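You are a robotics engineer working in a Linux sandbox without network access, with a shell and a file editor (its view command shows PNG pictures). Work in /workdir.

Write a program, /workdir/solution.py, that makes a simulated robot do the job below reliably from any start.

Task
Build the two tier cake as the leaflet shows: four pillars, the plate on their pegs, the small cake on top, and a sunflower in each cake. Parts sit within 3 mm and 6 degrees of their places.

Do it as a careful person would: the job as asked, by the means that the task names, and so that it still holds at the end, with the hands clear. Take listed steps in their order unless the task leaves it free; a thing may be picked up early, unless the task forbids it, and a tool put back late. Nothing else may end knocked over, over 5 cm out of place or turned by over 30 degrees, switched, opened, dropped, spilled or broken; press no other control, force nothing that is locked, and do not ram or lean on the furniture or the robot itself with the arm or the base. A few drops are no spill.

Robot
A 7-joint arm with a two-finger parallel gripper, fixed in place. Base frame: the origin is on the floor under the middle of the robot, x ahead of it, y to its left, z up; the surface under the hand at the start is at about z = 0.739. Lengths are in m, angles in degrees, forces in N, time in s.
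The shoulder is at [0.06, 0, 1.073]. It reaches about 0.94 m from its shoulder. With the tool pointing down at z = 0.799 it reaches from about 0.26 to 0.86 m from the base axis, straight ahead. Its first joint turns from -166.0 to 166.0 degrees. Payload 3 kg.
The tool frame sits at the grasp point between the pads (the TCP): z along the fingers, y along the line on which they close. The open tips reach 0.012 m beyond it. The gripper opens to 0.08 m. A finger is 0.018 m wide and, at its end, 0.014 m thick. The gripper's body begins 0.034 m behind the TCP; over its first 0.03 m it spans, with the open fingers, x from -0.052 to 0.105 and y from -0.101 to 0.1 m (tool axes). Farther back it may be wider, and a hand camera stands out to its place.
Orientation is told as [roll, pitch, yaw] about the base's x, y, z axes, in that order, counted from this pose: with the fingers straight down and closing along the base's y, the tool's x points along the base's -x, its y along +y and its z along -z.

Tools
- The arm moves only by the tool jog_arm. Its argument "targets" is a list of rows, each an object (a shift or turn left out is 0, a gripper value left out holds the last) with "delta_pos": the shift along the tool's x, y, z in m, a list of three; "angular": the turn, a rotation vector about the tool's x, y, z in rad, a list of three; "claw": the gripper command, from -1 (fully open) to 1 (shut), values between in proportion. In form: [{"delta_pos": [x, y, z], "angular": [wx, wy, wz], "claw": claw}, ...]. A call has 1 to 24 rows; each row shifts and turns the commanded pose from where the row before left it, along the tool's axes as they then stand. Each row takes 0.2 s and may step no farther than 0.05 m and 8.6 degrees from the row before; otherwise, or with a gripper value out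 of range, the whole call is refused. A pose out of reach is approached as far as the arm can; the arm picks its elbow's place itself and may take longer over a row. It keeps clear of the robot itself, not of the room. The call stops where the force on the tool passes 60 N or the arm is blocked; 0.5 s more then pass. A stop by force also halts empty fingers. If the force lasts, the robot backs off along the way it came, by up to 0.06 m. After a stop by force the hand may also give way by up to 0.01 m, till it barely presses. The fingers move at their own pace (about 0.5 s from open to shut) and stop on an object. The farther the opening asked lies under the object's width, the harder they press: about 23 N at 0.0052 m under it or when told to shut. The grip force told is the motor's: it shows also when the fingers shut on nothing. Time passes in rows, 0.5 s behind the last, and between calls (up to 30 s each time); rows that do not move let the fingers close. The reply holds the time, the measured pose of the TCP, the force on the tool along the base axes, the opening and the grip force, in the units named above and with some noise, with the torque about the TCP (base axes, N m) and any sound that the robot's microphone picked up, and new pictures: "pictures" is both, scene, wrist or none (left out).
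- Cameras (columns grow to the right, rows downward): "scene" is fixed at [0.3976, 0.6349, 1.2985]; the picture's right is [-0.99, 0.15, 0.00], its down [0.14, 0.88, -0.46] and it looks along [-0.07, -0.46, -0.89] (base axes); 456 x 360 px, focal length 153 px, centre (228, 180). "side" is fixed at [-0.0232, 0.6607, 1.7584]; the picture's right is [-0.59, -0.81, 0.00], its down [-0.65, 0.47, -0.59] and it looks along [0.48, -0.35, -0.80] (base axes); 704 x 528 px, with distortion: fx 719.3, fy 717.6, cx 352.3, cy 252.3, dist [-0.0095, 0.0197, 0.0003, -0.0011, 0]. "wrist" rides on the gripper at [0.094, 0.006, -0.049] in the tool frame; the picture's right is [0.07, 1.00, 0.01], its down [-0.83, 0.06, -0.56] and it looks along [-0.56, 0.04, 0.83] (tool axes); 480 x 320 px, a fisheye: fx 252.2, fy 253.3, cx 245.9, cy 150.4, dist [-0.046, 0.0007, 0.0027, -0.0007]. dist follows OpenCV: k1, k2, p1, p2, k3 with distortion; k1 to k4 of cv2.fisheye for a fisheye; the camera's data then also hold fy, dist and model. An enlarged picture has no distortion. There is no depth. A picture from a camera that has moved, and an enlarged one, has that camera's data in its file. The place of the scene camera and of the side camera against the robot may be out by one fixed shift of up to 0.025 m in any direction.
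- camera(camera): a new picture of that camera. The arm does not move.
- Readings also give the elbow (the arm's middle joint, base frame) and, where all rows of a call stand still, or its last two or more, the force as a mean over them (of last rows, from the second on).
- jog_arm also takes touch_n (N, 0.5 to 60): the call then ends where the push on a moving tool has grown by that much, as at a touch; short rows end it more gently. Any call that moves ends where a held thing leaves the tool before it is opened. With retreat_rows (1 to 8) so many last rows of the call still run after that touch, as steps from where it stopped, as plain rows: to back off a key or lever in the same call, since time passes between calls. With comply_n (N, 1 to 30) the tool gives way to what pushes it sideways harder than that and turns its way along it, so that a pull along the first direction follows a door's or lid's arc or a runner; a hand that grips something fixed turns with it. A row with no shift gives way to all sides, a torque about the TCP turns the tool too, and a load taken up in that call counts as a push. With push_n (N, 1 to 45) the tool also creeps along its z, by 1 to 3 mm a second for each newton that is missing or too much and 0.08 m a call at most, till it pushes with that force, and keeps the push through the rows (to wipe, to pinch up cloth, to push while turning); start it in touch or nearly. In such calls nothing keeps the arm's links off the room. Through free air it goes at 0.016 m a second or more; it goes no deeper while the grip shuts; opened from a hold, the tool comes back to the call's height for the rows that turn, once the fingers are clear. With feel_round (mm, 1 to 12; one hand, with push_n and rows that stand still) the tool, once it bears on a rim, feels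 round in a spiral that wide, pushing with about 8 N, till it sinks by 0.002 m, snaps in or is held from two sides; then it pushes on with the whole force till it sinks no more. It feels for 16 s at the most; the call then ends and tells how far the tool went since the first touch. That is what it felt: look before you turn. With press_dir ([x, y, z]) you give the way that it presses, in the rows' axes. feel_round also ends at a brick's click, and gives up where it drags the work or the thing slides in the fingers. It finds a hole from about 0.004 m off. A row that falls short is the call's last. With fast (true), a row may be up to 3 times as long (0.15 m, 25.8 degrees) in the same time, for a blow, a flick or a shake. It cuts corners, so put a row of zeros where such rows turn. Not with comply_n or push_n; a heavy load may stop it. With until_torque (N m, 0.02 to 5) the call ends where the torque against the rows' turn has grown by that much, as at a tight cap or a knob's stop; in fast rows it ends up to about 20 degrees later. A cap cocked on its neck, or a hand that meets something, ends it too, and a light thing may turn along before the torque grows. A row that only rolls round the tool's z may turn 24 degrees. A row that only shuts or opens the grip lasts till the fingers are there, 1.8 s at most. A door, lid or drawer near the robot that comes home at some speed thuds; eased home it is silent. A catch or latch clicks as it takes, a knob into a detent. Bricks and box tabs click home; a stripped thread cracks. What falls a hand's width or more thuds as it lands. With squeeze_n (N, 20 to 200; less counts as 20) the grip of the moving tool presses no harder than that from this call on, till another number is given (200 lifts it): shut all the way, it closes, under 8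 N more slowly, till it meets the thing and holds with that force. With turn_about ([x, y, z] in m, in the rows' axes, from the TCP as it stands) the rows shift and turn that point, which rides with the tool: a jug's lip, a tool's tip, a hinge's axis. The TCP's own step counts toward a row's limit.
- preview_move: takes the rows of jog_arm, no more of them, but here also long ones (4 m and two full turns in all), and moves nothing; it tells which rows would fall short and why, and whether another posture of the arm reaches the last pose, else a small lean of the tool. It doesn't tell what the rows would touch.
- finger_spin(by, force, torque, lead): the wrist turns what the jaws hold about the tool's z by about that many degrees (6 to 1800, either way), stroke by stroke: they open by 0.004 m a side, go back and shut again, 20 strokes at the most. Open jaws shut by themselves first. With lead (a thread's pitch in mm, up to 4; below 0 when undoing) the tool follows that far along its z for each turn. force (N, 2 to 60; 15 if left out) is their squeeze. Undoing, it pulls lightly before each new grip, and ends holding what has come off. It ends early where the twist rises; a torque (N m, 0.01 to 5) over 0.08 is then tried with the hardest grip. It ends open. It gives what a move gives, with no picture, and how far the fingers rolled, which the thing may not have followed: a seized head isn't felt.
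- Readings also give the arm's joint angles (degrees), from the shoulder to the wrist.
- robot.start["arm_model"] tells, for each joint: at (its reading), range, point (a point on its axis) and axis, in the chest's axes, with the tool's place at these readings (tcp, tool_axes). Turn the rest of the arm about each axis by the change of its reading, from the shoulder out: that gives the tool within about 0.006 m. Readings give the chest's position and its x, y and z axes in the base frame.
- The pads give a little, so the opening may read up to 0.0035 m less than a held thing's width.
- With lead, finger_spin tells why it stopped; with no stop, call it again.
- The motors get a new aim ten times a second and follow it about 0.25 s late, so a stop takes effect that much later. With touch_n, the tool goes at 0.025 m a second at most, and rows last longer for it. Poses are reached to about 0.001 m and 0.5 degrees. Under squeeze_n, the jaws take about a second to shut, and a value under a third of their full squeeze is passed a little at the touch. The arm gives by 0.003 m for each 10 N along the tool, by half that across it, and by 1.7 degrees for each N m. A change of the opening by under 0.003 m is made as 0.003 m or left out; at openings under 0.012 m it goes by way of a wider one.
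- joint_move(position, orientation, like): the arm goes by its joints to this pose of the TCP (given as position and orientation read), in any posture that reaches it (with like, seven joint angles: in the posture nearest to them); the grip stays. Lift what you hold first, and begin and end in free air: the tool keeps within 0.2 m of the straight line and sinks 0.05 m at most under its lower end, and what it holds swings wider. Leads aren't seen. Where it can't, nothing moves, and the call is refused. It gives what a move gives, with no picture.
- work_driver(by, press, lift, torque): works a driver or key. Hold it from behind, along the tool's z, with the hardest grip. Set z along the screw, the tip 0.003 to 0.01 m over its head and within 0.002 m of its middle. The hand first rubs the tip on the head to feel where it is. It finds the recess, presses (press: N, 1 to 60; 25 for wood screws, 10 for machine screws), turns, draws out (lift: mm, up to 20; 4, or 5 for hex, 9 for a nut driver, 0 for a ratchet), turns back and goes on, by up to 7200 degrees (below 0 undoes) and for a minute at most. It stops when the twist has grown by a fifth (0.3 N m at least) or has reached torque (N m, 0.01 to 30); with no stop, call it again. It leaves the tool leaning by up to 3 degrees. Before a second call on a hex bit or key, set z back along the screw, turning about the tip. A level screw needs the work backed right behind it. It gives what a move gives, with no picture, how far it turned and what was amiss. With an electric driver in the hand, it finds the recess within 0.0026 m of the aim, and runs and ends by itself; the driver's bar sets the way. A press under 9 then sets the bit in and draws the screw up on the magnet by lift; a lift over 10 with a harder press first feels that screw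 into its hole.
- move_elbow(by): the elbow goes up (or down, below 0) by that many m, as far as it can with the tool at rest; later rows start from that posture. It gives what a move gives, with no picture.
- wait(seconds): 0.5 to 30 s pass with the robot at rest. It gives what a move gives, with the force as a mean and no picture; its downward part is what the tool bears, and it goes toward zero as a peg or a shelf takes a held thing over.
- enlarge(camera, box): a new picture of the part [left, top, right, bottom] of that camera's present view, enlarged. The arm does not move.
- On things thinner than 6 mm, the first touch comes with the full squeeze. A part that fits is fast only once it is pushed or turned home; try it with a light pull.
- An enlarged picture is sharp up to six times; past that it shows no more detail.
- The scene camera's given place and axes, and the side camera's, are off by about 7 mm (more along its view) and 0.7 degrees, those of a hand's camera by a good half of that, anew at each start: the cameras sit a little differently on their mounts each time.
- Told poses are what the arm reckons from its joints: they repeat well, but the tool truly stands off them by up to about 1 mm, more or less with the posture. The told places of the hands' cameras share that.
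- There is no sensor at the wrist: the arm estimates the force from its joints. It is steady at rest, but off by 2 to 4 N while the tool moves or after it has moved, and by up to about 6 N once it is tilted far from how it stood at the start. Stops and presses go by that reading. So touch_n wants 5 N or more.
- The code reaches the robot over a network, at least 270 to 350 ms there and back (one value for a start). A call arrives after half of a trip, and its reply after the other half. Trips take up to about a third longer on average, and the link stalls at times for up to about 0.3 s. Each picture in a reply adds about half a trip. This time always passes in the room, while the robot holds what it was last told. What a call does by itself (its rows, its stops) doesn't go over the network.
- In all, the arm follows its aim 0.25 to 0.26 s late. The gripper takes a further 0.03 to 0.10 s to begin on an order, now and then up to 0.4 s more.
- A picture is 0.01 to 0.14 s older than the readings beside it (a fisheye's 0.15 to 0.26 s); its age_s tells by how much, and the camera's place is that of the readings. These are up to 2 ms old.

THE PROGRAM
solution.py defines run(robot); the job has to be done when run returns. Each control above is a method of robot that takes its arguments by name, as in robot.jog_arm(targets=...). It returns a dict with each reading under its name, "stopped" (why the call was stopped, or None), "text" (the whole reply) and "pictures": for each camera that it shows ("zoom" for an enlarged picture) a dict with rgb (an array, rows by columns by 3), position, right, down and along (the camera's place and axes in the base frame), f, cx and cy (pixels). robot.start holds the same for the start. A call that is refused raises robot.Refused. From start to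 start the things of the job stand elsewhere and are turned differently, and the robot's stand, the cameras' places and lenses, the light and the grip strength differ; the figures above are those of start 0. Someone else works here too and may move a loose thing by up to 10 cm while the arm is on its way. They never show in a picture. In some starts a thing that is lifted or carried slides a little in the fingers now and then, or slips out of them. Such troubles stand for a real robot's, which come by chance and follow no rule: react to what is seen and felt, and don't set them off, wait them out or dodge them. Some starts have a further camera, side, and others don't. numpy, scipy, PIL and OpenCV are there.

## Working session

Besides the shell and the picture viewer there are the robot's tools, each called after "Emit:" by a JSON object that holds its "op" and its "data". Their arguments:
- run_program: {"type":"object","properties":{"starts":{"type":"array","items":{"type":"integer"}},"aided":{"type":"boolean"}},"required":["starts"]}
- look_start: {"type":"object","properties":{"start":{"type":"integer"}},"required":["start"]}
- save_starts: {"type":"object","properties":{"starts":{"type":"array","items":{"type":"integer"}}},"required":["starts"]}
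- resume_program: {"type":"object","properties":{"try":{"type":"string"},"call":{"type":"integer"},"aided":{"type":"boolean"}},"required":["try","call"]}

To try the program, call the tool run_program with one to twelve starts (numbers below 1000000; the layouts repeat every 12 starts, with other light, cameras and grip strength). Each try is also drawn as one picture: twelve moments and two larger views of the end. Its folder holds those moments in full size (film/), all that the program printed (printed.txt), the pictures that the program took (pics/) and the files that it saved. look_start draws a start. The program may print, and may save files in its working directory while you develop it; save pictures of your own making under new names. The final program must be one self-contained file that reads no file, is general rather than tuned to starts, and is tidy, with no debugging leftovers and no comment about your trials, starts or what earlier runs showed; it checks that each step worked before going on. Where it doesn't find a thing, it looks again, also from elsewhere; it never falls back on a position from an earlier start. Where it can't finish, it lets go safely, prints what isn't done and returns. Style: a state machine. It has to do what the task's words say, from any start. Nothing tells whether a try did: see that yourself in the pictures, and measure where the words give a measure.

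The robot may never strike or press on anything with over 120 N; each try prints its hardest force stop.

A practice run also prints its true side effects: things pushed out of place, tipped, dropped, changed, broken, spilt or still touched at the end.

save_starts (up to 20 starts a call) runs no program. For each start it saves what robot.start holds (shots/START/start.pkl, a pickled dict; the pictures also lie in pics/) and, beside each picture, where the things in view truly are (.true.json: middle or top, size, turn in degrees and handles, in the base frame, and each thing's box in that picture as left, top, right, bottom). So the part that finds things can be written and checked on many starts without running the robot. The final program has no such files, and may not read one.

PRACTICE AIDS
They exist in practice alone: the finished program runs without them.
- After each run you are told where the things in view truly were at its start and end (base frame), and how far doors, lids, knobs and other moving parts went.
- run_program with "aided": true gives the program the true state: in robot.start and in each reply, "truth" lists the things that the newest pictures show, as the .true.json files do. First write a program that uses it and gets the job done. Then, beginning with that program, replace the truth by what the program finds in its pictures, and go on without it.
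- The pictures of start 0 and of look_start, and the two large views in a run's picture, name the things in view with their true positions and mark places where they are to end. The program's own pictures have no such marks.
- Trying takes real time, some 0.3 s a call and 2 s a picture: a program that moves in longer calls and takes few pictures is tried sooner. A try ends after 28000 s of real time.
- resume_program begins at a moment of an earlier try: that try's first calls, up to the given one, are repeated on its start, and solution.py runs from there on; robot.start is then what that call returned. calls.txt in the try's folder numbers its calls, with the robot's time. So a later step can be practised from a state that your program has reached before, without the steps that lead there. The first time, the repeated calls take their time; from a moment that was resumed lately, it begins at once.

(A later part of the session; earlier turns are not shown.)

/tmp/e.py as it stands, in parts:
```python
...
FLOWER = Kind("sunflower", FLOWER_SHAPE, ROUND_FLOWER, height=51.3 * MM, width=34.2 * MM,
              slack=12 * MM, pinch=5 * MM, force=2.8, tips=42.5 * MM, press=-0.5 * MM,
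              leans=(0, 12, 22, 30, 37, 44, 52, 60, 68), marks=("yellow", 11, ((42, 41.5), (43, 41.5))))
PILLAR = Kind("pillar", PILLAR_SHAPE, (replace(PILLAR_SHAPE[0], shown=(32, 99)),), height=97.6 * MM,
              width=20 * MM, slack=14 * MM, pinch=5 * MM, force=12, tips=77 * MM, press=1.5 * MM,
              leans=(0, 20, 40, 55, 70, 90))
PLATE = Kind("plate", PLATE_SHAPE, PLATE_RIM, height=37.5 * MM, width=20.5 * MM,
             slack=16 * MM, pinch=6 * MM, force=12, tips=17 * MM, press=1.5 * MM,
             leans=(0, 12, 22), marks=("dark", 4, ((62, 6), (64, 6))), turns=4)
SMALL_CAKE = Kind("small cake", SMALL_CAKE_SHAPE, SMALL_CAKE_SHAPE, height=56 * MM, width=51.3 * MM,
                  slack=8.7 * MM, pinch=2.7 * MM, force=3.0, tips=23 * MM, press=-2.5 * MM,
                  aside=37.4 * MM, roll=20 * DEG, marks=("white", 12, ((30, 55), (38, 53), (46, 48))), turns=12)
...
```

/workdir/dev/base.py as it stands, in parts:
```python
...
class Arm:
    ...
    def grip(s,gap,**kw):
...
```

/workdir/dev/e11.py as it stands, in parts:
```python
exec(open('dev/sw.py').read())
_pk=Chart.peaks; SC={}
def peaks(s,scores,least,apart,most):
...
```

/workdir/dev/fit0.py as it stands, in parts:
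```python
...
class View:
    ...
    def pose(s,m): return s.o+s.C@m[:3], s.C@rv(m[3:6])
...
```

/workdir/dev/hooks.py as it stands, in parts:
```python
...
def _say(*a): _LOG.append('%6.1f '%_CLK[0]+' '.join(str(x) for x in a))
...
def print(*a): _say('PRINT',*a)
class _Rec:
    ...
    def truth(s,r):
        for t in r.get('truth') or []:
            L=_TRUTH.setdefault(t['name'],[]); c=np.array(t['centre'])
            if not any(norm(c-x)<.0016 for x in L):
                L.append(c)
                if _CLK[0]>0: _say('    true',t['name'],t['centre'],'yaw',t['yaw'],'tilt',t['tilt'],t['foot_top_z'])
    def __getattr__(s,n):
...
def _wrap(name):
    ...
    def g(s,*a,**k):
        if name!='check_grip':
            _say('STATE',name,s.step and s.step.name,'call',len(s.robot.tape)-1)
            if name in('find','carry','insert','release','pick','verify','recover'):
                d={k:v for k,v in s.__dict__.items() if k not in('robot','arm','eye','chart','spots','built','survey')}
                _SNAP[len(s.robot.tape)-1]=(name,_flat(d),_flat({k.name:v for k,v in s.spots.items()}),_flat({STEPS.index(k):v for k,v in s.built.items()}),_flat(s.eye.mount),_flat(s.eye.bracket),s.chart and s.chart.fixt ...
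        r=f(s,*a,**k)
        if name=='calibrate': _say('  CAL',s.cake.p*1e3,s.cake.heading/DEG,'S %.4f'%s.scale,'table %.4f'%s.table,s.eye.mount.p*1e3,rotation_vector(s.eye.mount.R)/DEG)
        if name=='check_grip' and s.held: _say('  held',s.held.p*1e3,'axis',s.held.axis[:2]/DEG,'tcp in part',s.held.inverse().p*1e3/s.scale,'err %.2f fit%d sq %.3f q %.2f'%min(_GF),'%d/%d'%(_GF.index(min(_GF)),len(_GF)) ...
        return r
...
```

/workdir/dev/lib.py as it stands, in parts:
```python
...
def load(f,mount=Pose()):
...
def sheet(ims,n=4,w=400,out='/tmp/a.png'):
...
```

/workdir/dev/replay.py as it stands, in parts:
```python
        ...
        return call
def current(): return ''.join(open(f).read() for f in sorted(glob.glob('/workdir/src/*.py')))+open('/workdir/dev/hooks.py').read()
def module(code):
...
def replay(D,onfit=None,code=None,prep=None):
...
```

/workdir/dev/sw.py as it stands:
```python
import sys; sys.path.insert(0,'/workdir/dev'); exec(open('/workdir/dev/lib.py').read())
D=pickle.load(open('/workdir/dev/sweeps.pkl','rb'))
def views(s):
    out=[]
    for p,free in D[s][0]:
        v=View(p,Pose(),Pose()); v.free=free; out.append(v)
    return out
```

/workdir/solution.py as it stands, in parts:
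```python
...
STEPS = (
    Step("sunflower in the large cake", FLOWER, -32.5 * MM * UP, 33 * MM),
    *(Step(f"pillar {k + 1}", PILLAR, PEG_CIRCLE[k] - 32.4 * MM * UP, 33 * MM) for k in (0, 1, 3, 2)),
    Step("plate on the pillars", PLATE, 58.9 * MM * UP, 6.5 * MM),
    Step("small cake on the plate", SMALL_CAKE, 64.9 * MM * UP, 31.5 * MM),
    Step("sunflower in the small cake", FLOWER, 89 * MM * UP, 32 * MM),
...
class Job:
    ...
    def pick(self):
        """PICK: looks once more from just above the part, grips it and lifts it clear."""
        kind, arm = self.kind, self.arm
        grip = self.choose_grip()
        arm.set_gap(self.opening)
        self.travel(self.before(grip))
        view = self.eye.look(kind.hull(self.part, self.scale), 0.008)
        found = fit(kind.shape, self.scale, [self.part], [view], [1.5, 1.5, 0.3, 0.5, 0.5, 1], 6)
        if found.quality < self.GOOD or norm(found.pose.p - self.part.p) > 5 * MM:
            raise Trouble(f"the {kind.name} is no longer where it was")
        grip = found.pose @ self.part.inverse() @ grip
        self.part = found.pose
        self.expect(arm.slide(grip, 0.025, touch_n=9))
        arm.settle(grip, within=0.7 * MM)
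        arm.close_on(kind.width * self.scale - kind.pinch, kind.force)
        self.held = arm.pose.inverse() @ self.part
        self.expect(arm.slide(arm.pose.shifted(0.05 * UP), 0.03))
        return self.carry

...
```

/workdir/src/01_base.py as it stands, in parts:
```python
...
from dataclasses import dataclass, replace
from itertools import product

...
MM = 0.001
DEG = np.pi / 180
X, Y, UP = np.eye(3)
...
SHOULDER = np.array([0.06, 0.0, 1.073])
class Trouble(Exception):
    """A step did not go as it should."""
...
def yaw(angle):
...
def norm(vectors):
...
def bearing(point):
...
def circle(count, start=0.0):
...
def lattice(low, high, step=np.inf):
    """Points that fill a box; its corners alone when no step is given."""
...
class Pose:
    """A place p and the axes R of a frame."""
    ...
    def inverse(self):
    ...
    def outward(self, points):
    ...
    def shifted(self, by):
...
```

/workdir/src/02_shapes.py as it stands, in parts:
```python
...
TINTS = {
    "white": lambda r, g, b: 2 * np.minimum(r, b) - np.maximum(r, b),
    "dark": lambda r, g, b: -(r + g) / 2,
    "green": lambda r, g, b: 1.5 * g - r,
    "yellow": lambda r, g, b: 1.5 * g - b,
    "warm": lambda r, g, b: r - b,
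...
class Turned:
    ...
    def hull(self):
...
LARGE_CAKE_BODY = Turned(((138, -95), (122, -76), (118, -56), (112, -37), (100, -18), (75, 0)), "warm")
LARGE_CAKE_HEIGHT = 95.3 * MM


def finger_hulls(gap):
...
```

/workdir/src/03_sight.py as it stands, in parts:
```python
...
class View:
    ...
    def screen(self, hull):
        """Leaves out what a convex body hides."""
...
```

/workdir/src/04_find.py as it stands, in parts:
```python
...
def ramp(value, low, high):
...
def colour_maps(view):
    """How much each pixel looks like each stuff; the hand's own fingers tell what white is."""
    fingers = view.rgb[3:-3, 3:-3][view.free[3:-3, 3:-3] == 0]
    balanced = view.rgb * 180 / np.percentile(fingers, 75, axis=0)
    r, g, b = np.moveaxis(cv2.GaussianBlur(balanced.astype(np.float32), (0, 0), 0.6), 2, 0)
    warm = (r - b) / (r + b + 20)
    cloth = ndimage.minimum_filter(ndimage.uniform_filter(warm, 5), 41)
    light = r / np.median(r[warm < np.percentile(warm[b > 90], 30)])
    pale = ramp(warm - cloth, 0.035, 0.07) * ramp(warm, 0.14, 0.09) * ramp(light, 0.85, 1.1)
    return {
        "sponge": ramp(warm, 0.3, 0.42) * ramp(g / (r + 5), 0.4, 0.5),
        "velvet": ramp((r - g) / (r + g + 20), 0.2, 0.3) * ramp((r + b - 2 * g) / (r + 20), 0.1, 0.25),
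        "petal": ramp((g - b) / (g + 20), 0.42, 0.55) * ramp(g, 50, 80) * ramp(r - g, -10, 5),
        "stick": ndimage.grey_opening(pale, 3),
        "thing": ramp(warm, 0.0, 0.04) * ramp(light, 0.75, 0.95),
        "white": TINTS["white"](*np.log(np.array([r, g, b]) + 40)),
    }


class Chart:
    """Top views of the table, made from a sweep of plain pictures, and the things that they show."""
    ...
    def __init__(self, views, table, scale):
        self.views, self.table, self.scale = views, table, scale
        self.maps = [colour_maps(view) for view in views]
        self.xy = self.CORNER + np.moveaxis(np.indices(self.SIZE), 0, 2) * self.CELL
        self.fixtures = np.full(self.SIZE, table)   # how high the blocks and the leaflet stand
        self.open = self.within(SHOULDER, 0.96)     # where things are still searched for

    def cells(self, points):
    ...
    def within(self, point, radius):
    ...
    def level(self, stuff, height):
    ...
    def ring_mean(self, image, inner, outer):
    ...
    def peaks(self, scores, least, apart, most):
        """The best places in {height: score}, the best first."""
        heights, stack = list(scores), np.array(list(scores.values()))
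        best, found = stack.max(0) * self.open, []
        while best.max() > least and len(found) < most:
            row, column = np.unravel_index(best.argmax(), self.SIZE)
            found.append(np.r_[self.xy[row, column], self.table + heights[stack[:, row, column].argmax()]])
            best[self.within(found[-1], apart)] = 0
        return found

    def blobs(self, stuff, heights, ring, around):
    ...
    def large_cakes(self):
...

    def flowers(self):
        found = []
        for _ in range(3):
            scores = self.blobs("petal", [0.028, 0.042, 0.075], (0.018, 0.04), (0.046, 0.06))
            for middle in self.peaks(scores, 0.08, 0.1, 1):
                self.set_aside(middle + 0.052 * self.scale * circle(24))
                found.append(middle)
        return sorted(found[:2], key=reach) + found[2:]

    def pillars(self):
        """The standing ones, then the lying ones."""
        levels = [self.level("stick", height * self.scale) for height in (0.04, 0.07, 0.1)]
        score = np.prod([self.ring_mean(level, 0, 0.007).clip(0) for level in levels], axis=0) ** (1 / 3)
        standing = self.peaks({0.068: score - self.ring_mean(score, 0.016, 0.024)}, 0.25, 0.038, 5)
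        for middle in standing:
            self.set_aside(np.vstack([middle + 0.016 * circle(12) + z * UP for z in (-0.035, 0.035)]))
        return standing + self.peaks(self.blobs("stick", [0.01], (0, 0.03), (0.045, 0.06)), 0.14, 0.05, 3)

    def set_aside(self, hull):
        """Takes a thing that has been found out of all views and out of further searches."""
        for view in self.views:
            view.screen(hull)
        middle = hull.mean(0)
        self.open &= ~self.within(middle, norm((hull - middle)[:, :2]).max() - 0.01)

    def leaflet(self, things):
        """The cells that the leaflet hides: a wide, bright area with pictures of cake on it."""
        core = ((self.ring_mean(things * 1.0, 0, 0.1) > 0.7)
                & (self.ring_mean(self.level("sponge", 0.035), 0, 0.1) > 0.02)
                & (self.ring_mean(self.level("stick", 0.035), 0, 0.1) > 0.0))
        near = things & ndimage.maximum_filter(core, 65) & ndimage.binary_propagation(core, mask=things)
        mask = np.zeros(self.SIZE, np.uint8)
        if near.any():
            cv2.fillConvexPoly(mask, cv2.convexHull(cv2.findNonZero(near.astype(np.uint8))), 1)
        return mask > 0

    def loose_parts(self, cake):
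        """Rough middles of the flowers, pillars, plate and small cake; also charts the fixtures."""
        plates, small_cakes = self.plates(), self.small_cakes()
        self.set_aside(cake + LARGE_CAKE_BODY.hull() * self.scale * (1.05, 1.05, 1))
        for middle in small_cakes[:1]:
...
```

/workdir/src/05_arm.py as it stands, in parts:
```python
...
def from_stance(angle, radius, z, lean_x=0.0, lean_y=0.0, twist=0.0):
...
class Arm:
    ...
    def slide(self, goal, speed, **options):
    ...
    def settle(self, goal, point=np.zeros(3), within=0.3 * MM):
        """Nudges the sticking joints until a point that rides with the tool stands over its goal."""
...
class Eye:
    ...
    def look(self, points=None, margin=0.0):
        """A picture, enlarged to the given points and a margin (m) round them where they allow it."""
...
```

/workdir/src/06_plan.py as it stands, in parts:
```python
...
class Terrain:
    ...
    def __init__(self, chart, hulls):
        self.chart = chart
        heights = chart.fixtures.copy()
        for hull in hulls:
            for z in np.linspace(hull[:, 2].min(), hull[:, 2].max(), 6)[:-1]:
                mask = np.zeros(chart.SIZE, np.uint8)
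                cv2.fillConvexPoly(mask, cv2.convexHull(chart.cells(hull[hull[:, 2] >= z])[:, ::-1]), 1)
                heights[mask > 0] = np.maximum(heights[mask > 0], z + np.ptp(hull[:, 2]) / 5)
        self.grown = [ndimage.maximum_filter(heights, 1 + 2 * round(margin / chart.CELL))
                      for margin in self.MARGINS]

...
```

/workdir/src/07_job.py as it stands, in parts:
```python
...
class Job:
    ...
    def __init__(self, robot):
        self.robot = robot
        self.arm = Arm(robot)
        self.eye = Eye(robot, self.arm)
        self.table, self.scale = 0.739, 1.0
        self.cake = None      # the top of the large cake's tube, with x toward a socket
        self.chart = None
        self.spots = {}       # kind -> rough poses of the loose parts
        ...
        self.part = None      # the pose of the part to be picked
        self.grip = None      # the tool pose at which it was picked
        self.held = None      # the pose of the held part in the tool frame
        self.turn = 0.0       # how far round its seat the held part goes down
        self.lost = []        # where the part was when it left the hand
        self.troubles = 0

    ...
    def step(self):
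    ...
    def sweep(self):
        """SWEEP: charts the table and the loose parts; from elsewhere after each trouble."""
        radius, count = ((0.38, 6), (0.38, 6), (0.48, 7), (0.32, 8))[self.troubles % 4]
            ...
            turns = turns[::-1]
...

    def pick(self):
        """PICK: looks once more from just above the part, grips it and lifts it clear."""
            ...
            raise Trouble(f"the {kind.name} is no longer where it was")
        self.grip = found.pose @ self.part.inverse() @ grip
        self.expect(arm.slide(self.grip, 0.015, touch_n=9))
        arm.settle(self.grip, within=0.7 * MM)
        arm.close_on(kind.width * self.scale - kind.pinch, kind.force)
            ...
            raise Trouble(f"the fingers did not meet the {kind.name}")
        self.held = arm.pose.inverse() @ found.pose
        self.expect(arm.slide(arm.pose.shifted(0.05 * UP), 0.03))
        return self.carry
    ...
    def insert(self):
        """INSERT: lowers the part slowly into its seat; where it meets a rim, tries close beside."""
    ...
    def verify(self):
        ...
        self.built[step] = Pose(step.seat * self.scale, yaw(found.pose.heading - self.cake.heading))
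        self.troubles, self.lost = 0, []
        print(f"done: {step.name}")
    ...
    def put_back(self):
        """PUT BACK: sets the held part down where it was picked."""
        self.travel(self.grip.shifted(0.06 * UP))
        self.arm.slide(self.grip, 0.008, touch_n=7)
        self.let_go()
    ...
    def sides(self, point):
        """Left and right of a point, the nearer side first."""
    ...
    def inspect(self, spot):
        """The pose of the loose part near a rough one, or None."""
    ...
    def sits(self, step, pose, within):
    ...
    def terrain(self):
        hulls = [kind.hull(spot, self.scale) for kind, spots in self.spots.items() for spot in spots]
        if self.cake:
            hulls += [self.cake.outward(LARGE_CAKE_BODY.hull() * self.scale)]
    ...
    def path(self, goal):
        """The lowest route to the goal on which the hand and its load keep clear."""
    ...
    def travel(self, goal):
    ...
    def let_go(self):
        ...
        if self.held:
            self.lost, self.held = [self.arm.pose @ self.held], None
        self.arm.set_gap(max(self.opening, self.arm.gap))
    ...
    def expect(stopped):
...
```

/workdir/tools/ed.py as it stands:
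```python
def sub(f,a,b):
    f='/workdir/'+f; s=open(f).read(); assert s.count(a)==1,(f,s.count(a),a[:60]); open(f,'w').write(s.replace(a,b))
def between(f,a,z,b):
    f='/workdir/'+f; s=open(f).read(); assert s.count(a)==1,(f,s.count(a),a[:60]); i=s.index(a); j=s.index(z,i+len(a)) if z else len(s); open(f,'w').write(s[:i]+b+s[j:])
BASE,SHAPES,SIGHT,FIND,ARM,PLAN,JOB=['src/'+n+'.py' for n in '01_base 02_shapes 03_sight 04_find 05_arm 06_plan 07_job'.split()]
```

View /tmp/a.png

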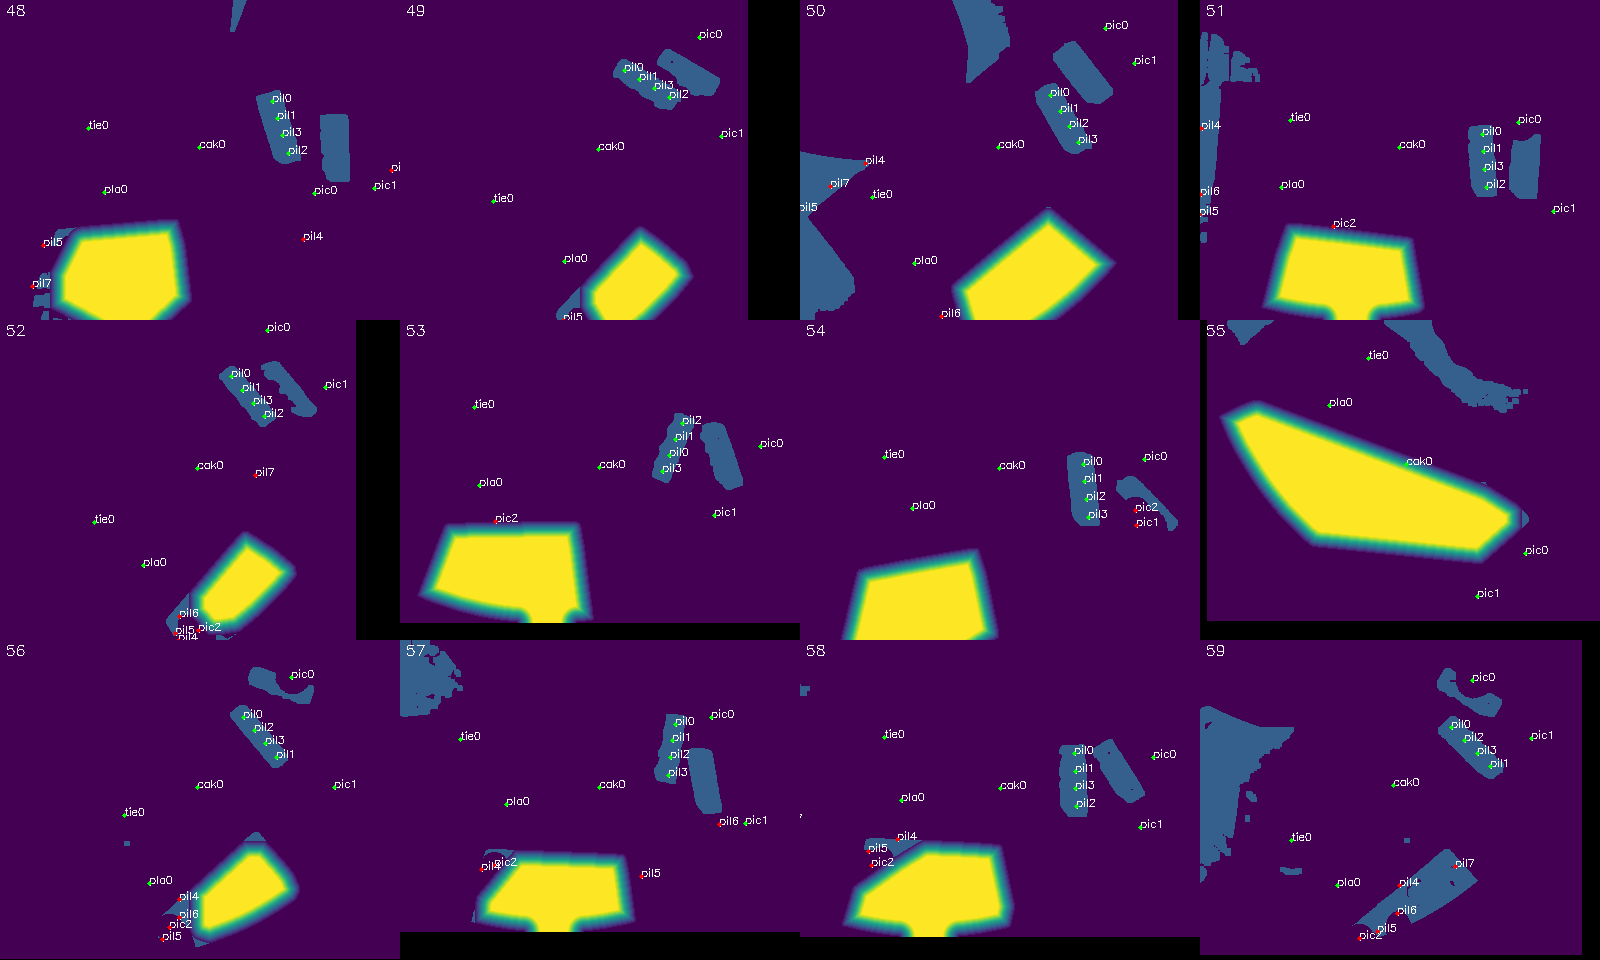

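```bash
cd /workdir && python - <<'P'
exec(open('dev/sw.py').read())
import json
for f in sorted(glob.glob('shots/*/pics/*side.true.json'))[:6]:
    print([(t['centre'],t['size'],t['yaw'],t['tilt'],t['foot_top_z']) for t in json.load(open(f))['things'] if t['name']=='leaflet'])
_cm=colour_maps
def colour_maps(v):
    m=_cm(v); g=np.log(cv2.GaussianBlur(v.rgb[...,1],(0,0),.6)+20)
    m['print']=ndimage.grey_closing(ramp(ndimage.black_tophat(g,11),.1,.25),15); return m
ims=[]
for s in D:
    V=views(s); C=Chart(V,D[s][1],D[s][2])
    im=np.dstack([C.level('print',.0),C.level('print',.0),C.level('thing',.0)])
    im=(im*255).astype(np.uint8).copy(); c=C.cells(np.array(D[s][4]['leaflet']))[0]; cv2.circle(im,(int(c[1]),int(c[0])),4,(255,0,0),-1)
    c=C.cells(D[s][3][None])[0]; im=np.pad(im,((200,200),(200,200),(0,0)))[c[0]+50:c[0]+370,c[1]:c[1]+400].copy()
    cv2.putText(im,str(s),(5,15),0,.5,(255,255,255),1); ims.append(im)
sheet(ims,4,330)
P
```

```text
[([0.788, -0.047, 0.864], [0.395, 0.181, 0.249], -86.0, 0, [0.739, 0.989])]
[]
[]
[]
[]
[]
```

View /tmp/a.png

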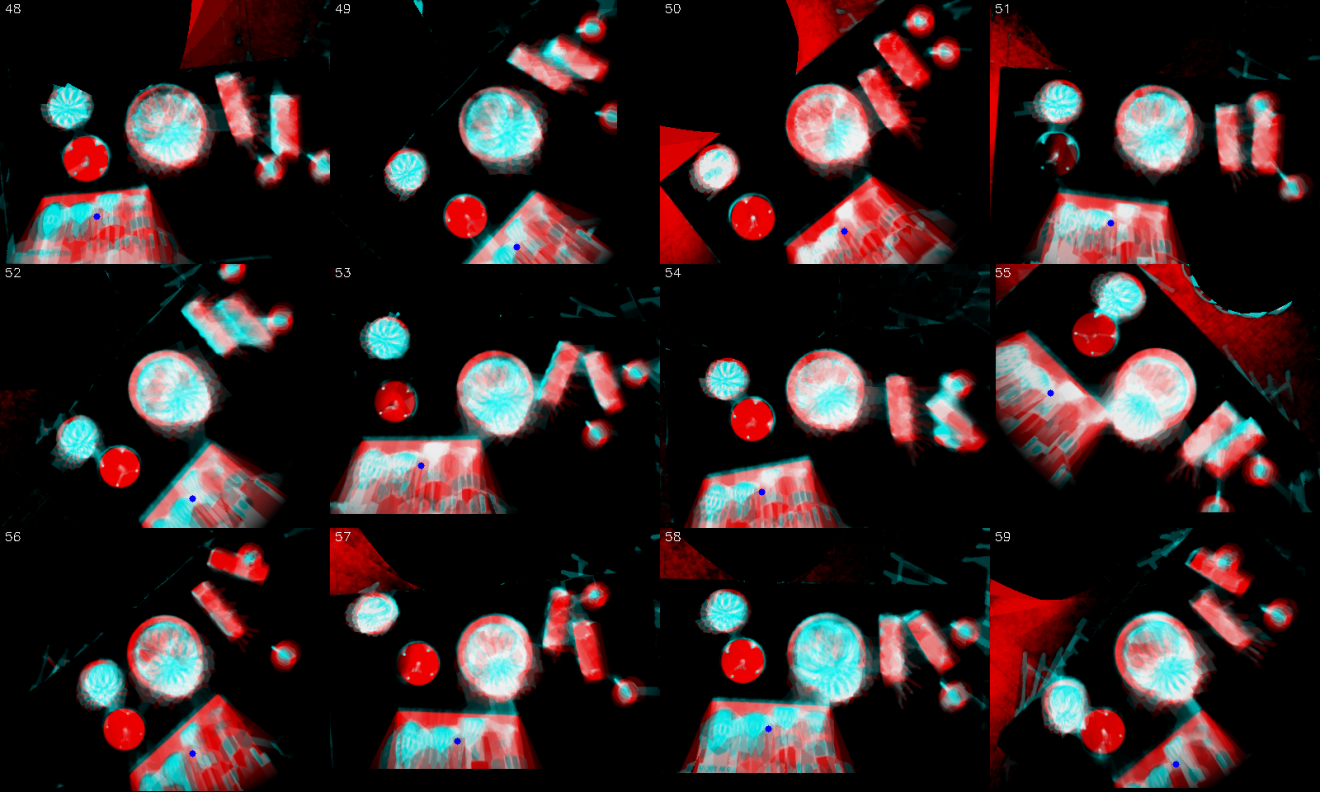

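```bash
cd /workdir && python - <<'P'
exec(open('tools/ed.py').read())
between(FIND,'    def flowers(self',None,'''    def flowers(self):
        found = []
        for _ in range(3):
            scores = self.blobs("petal", [0.028, 0.042, 0.075], (0.018, 0.04), (0.046, 0.06))
            scores[0.042] *= 1.15
            for middle in self.peaks(scores, 0.08, 0.1, 1):
                self.set_aside(middle + 0.052 * self.scale * circle(24))
                found.append(middle)
        return found

    def flowers_on(self, cake):
        scores = self.blobs("petal", [0.06, 0.095, 0.13], (0.02, 0.04), (0, 0.014))
        return self.peaks({z: score * self.within(cake, 0.16) for z, score in scores.items()}, 0.25, 0.06, 3)

    def pillars(self):
        """The standing ones, then the lying ones."""
        levels = [self.level("stick", height * self.scale) for height in (0.04, 0.07, 0.1)]
        score = np.cbrt(np.prod([self.ring_mean(level, 0, 0.007) for level in levels], axis=0))
        standing = self.peaks({0.068: score - self.ring_mean(score, 0.016, 0.024)}, 0.25, 0.038, 5)
        for middle in standing:
            self.set_aside(np.vstack([middle + 0.016 * circle(12) + z * UP for z in (-0.035, 0.035)]))
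        return standing + self.peaks(self.blobs("stick", [0.01], (0, 0.03), (0.045, 0.06)), 0.12, 0.05, 4)

    def leaflet(self):
        """The middle of the leaflet's front edge: a straight border with print behind it."""
        printed = self.level("print", 0.0)
        covered = np.maximum(printed, self.level("thing", 0.0))
        offsets = np.moveaxis(np.indices((171, 171)) - 85, 0, 2) * self.CELL
        options = []
        for heading in np.arange(-120, 120, 5) * DEG:
            depth, side = np.moveaxis(offsets @ yaw(heading)[:2, :2], 2, 0)
            sheet = (abs(depth - 0.08) < 0.07) * (abs(side) < 0.2)
            border = np.sign(depth) * (abs(depth) < 0.03) * (abs(side) < 0.2)
            score = (cv2.filter2D(printed, -1, sheet / sheet.sum())
                     * cv2.filter2D(covered, -1, border / abs(border).sum()))
            options.append((score.max(), heading, *self.xy.reshape(-1, 2)[score.argmax()]))
        _, heading, x, y = max(options)
        return Pose((x, y, self.table), yaw(heading))

    def set_aside(self, hull):
        """Takes a thing that has been found out of all views."""
        for view in self.views:
            view.screen(hull)

    def raised(self, heights, hull):
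        """The heights, with a convex body stood among them in five terraces."""
        for z in np.linspace(hull[:, 2].min(), hull[:, 2].max(), 6)[:-1]:
            mask = np.zeros(self.SIZE, np.uint8)
            cv2.fillConvexPoly(mask, cv2.convexHull(self.cells(hull[hull[:, 2] >= z])[:, ::-1]), 1)
            heights = np.maximum(heights, mask * (z + np.ptp(hull[:, 2]) / 5))
        return heights

    def loose_parts(self, cake):
        """Rough middles of the flowers, pillars, plate and small cake; also charts the fixtures."""
        plates, small_cakes, on_cake = self.plates(), self.small_cakes(), self.flowers_on(cake)
        self.set_aside(cake + LARGE_CAKE_BODY.hull() * self.scale * (1.05, 1.05, 1))
        for middle in plates[:1] + small_cakes[:1]:
            self.set_aside(np.r_[middle[:2], max(middle[2] - 0.03, self.table)] + 0.088 * self.scale * circle(24))
        leaflet = self.leaflet().outward(LEAFLET)
        self.set_aside(leaflet)
        flowers = self.flowers() + on_cake
        blocks = ndimage.grey_opening(self.level("thing", 0.035) > 0.45, 5)
        self.fixtures = self.raised(self.table + 0.045 * blocks, leaflet)
        return flowers, self.pillars(), plates, small_cakes
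''')
sub(FIND,'stack.max(0) * self.open, []','stack.max(0) * self.within(SHOULDER, 0.98), []')
sub(FIND,'''        self.open = self.within(SHOULDER, 0.96)     # where things are still searched for
''','')
sub(FIND,'''        "white": TINTS''','''        "print": ndimage.grey_closing(ramp(ndimage.black_tophat(np.log(g + 20), 11), 0.1, 0.25), 15),
        "white": TINTS''')
sub(SHAPES,'''LARGE_CAKE_HEIGHT = 95.3 * MM
''','''LARGE_CAKE_HEIGHT = 95.3 * MM
LEAFLET = np.vstack([lattice((0.42 * z - 6, -215, z), (185, 215, z)) for z in range(0, 261, 10)]) * MM
''')
between(PLAN,'        heights = chart.fixtures.copy()','        self.grown','''        heights = reduce(chart.raised, hulls, chart.fixtures)
''')
sub(BASE,'from itertools','from functools import reduce\nfrom itertools')
P
python dev/e11.py
```

```text
48 6.2s | pic 0.82:3 0.71:4 0.25:X | pil 0.84:0 0.80:1 0.76:0 0.73:2 0.39:X 0.52:X 0.51:X 0.46:X 0.38:X | pla 0.90:4 | tie 0.37:3 | cak 0.50:10
49 5.9s | pic 0.85:2 0.74:5 0.35:X 0.31:X 0.30:X | pil 0.75:2 0.73:2 0.67:2 0.62:1 | pla 0.92:2 | tie 0.40:5 | cak 0.50:6
50 6.0s | pic 0.91:1 0.83:4 | pil 0.84:1 0.73:3 0.65:3 0.65:4 0.45:X 0.64:X 0.45:X 0.44:X 0.39:X | pla 0.91:6 | tie 0.28:5 | cak 0.46:9
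51 6.0s | pic 0.91:4 0.58:4 | pil 0.84:3 0.79:3 0.75:5 0.74:5 0.28:X 0.27:X 0.27:X 0.26:X | pla 0.92:0 | tie 0.28:3 | cak 0.50:8
52 6.0s | pic 0.87:5 0.76:4 0.53:X 0.37:X 0.32:X | pil 0.83:3 0.75:1 0.69:1 0.67:1 0.15:X | pla 0.92:2 | tie 0.31:7 | cak 0.50:11
53 6.5s | pic 0.55:3 0.50:5 0.26:X | pil 0.86:2 0.85:3 0.84:3 0.84:2 0.50:X 0.40:X 0.40:X 0.39:X 0.17:X | pla 0.93:2 | tie 0.36:3 | cak 0.50:8
54 6.5s | pic 0.90:3 0.25:X 0.10:17 0.56:X 0.52:X 0.36:X | pil 0.84:2 0.79:2 0.79:3 0.75:5 | pla 0.93:1 | tie 0.35:3 | cak 0.54:7
55 6.5s | pic 0.88:3 0.70:3 | pil 0.81:1 0.80:1 0.75:2 0.71:1 0.44:X 0.38:X 0.34:X 0.33:X 0.31:X | pla 0.92:6 | tie 0.32:6 | cak 0.45:24
56 7.1s | pic 0.97:3 0.71:5 | pil 0.78:2 0.70:2 0.64:2 0.55:1 0.44:X 0.51:X 0.50:X 0.41:X 0.18:X | pla 0.90:6 | tie 0.27:10 | cak 0.46:12
57 7.0s | pic 0.87:3 0.54:4 0.64:X 0.50:X 0.44:X | pil 0.74:3 0.66:2 0.49:1 0.37:5 0.31:X 0.31:X 0.21:X 0.20:X 0.20:X | pla 0.91:3 | tie 0.33:6 | cak 0.54:10
58 6.7s | pic 0.79:1 0.68:3 | pil 0.87:1 0.80:2 0.77:1 0.76:0 0.49:X 0.30:X 0.24:X 0.24:X 0.21:X | pla 0.93:4 | tie 0.38:2 | cak 0.47:4
59 6.8s | pic 0.90:6 0.65:6 | pil 0.80:3 0.70:5 0.65:3 0.61:4 0.53:X 0.26:X 0.25:X 0.25:X 0.22:X | pla 0.88:2 | tie 0.34:7 | cak 0.43:24
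```

View /tmp/a.png

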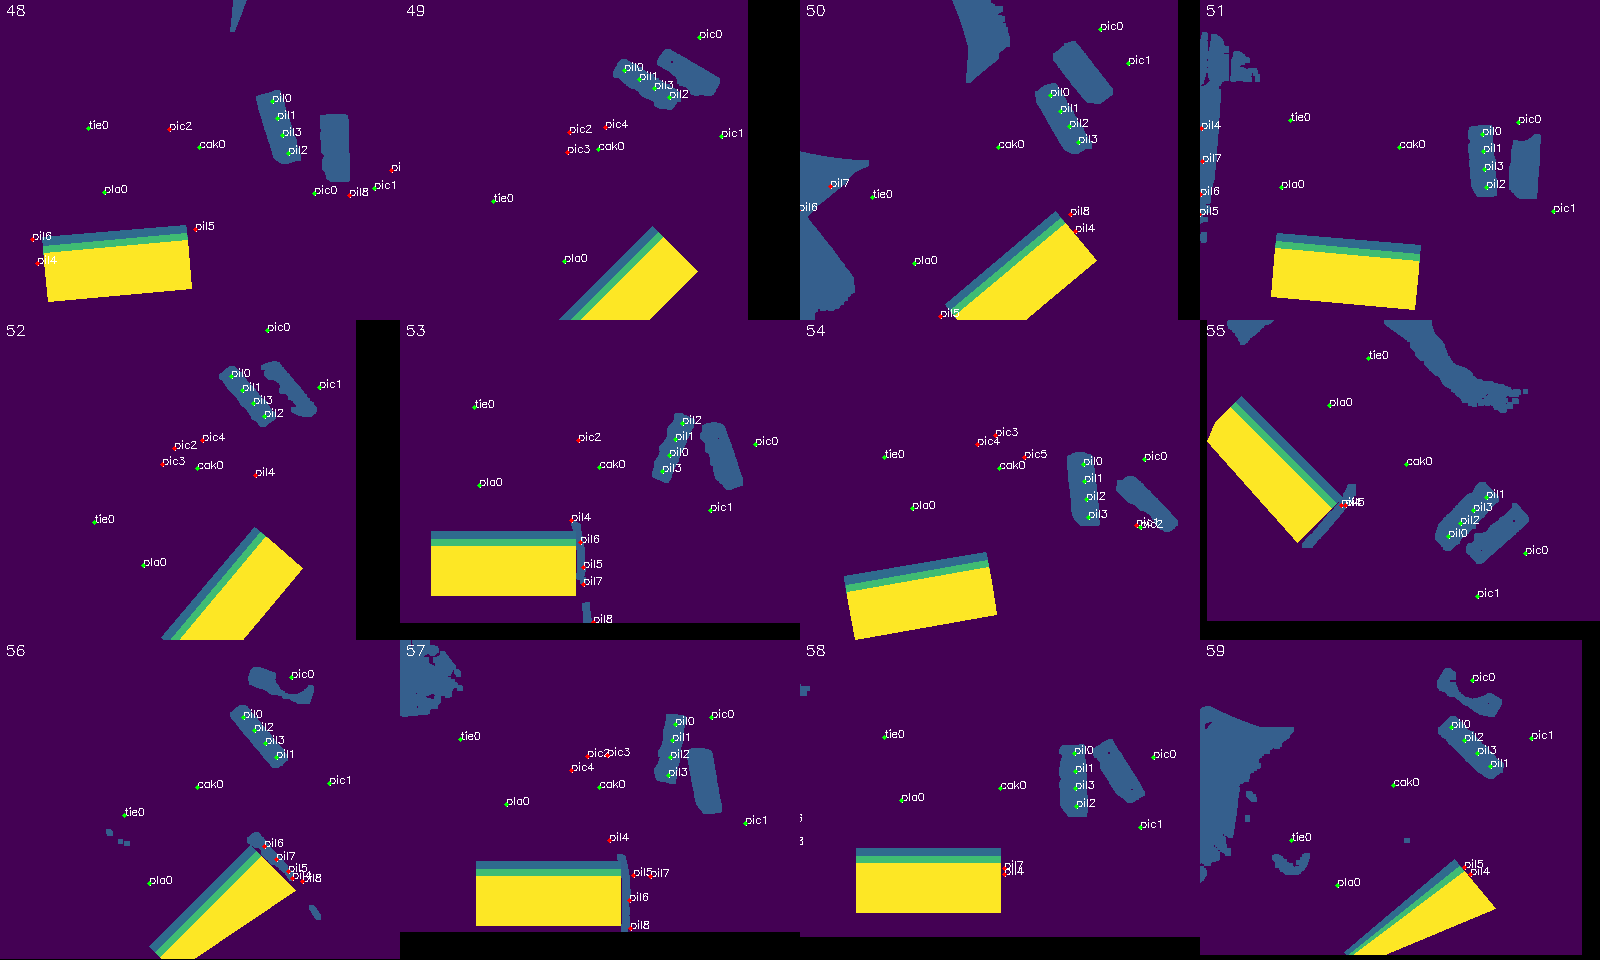

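```bash
cd /workdir && python - <<'P'
exec(open('tools/ed.py').read())
sub(SHAPES,'(0.42 * z - 6, -215, z), (185, 215, z)','(0.42 * z - 6, -245, z), (185, 245, z)')
between(JOB,'        """SWEEP:','    def pick','''        """SWEEP: charts the table along two arcs; along other ones after each trouble."""
        turns = bearing(self.cake.p) + np.linspace(-1, 1, 6) * (55 + 3 * self.troubles) * DEG
        turns = (turns - max(0, turns.max() - 108 * DEG))[::self.sides(self.cake.p)[1]]
        inner = (0.38, 0.35, 0.32, 0.42)[self.troubles % 4]
        views = []
        for radius, turn in (*product([inner], turns), *product([inner + 0.2], turns[::-1])):
            self.travel(from_stance(turn, radius, self.table + 0.38))
            views.append(self.eye.look())
        self.chart = Chart(views, self.table, self.scale)
        if self.troubles and not any(map(self.find_large_cake, self.chart.large_cakes() + [self.cake.p])):
            print("the top of the large cake does not show as it should")
        for kind, points in zip((FLOWER, PILLAR, PLATE, SMALL_CAKE), self.chart.loose_parts(self.cake.p)):
            wanted = sum(step.kind is kind for step in STEPS if step not in self.built)
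            self.spots[kind] = [Pose(point - kind.middle * self.scale * UP)
                                for point in sorted(points[:wanted], key=reach) + points[wanted:]]
        if self.lost:
            self.spots[self.kind].append(self.lost)
            self.spots[self.kind].sort(key=lambda spot: norm((spot.p - self.lost.p)[:2]))
        return self.find

    def find(self):
        """FIND: looks at the likely spots, one by one, until the next part shows at one."""
        while self.spots[self.kind]:
            self.part = self.inspect(self.spots[self.kind].pop(0))
            if self.part and not any(self.sits(step, self.part, 10 * MM) for step in self.built):
                if self.sits(self.step, self.part, 2 * MM):
                    self.turn = self.part.heading - self.cake.heading
                    return self.verify
                return self.pick
        raise Trouble(f"no {self.kind.name} is in sight")

''')
sub(JOB,'''        self.grip = None      # the tool pose at which it was picked
''','')
sub(JOB,'self.lost = []        #','self.lost = None      #')
sub(JOB,'''        self.grip = found.pose @ self.part.inverse() @ grip
        self.expect(arm.slide(self.grip, 0.015, touch_n=9))
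        arm.settle(self.grip, within''','''        grip, self.part = found.pose @ self.part.inverse() @ grip, found.pose
        self.expect(arm.slide(grip, 0.015, touch_n=9))
        arm.settle(grip, within''')
sub(JOB,'arm.pose.inverse() @ found.pose\n        self.expect','arm.pose.inverse() @ self.part\n        self.expect')
sub(JOB,'self.troubles, self.lost = 0, []','self.troubles, self.lost = 0, None')
sub(JOB,'''        self.travel(self.grip.shifted(0.06 * UP))
        self.arm.slide(self.grip, 0.008, touch_n=7)''','''        grip = self.part @ self.held.inverse()
        self.travel(grip.shifted(0.06 * UP))
        self.arm.slide(grip, 0.008, touch_n=7)''')
sub(JOB,'self.lost, self.held = [self.arm.pose @ self.held], None','self.lost, self.held = self.arm.pose @ self.held, None')
sub(JOB,'''for kind, spots in self.spots.items() for spot in spots]''','''for kind, spots in self.spots.items() for spot in spots
                 if norm((spot.p - self.cake.p)[:2]) > 0.16]''')
s=open('dev/hooks.py').read()
s=s.replace("        if name=='check_grip' and s.held","""        if name=='sweep':
            for kk,sp in s.spots.items(): _say('  SPOTS',kk.name,[(p.p*1e3).round().astype(int).tolist() for p in sp])
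        if name=='check_grip' and s.held""")
open('dev/hooks.py','w').write(s)
P
./mk && python - <<'P'
import sys; sys.path.insert(0,'dev')
from replay import *
m=replay('runs/031_start63',None,current()); print('\n'.join(l[:200] for l in m._LOG if any(k in l for k in('CRASH','PRINT','STATE','SPOTS')))[:3000])
P
```

```text
   0.0 STATE survey sunflower in the large cake call 1
  22.4 STATE calibrate sunflower in the large cake call 14
  72.4 CRASH Traceback (most recent call last):
  File "sol", line 1391, in run
  File "sol", line 943, in run
  File "sol", line 1370, in g
  File "sol", line 980, in calibrate
  File "sol", line 783
```

```bash
cd /workdir && python - <<'P'
import sys; sys.path.insert(0,'dev')
from replay import *
m=replay('runs/031_start63',None,current()); print([l[-160:] for l in m._LOG if 'CRASH' in l])
P
python -m pyflakes solution.py 2>&1 | head; grep -n "self.grip\|self.lost" solution.py
```

```text
['1391, in run\n  File "sol", line 943, in run\n  File "sol", line 1370, in g\n  File "sol", line 980, in calibrate\n  File "sol", line 783, in look\nKeyError: \'zoom\'\n']
python3.13: No module named pyflakes
936:        self.lost = None      # where the part was when it left the hand
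1006:        if self.lost:
1007:            self.spots[self.kind].append(self.lost)
1008:            self.spots[self.kind].sort(key=lambda spot: norm((spot.p - self.lost.p)[:2]))
1081:        self.troubles, self.lost = 0, None
1309:            self.lost, self.held = self.arm.pose @ self.held, None
```

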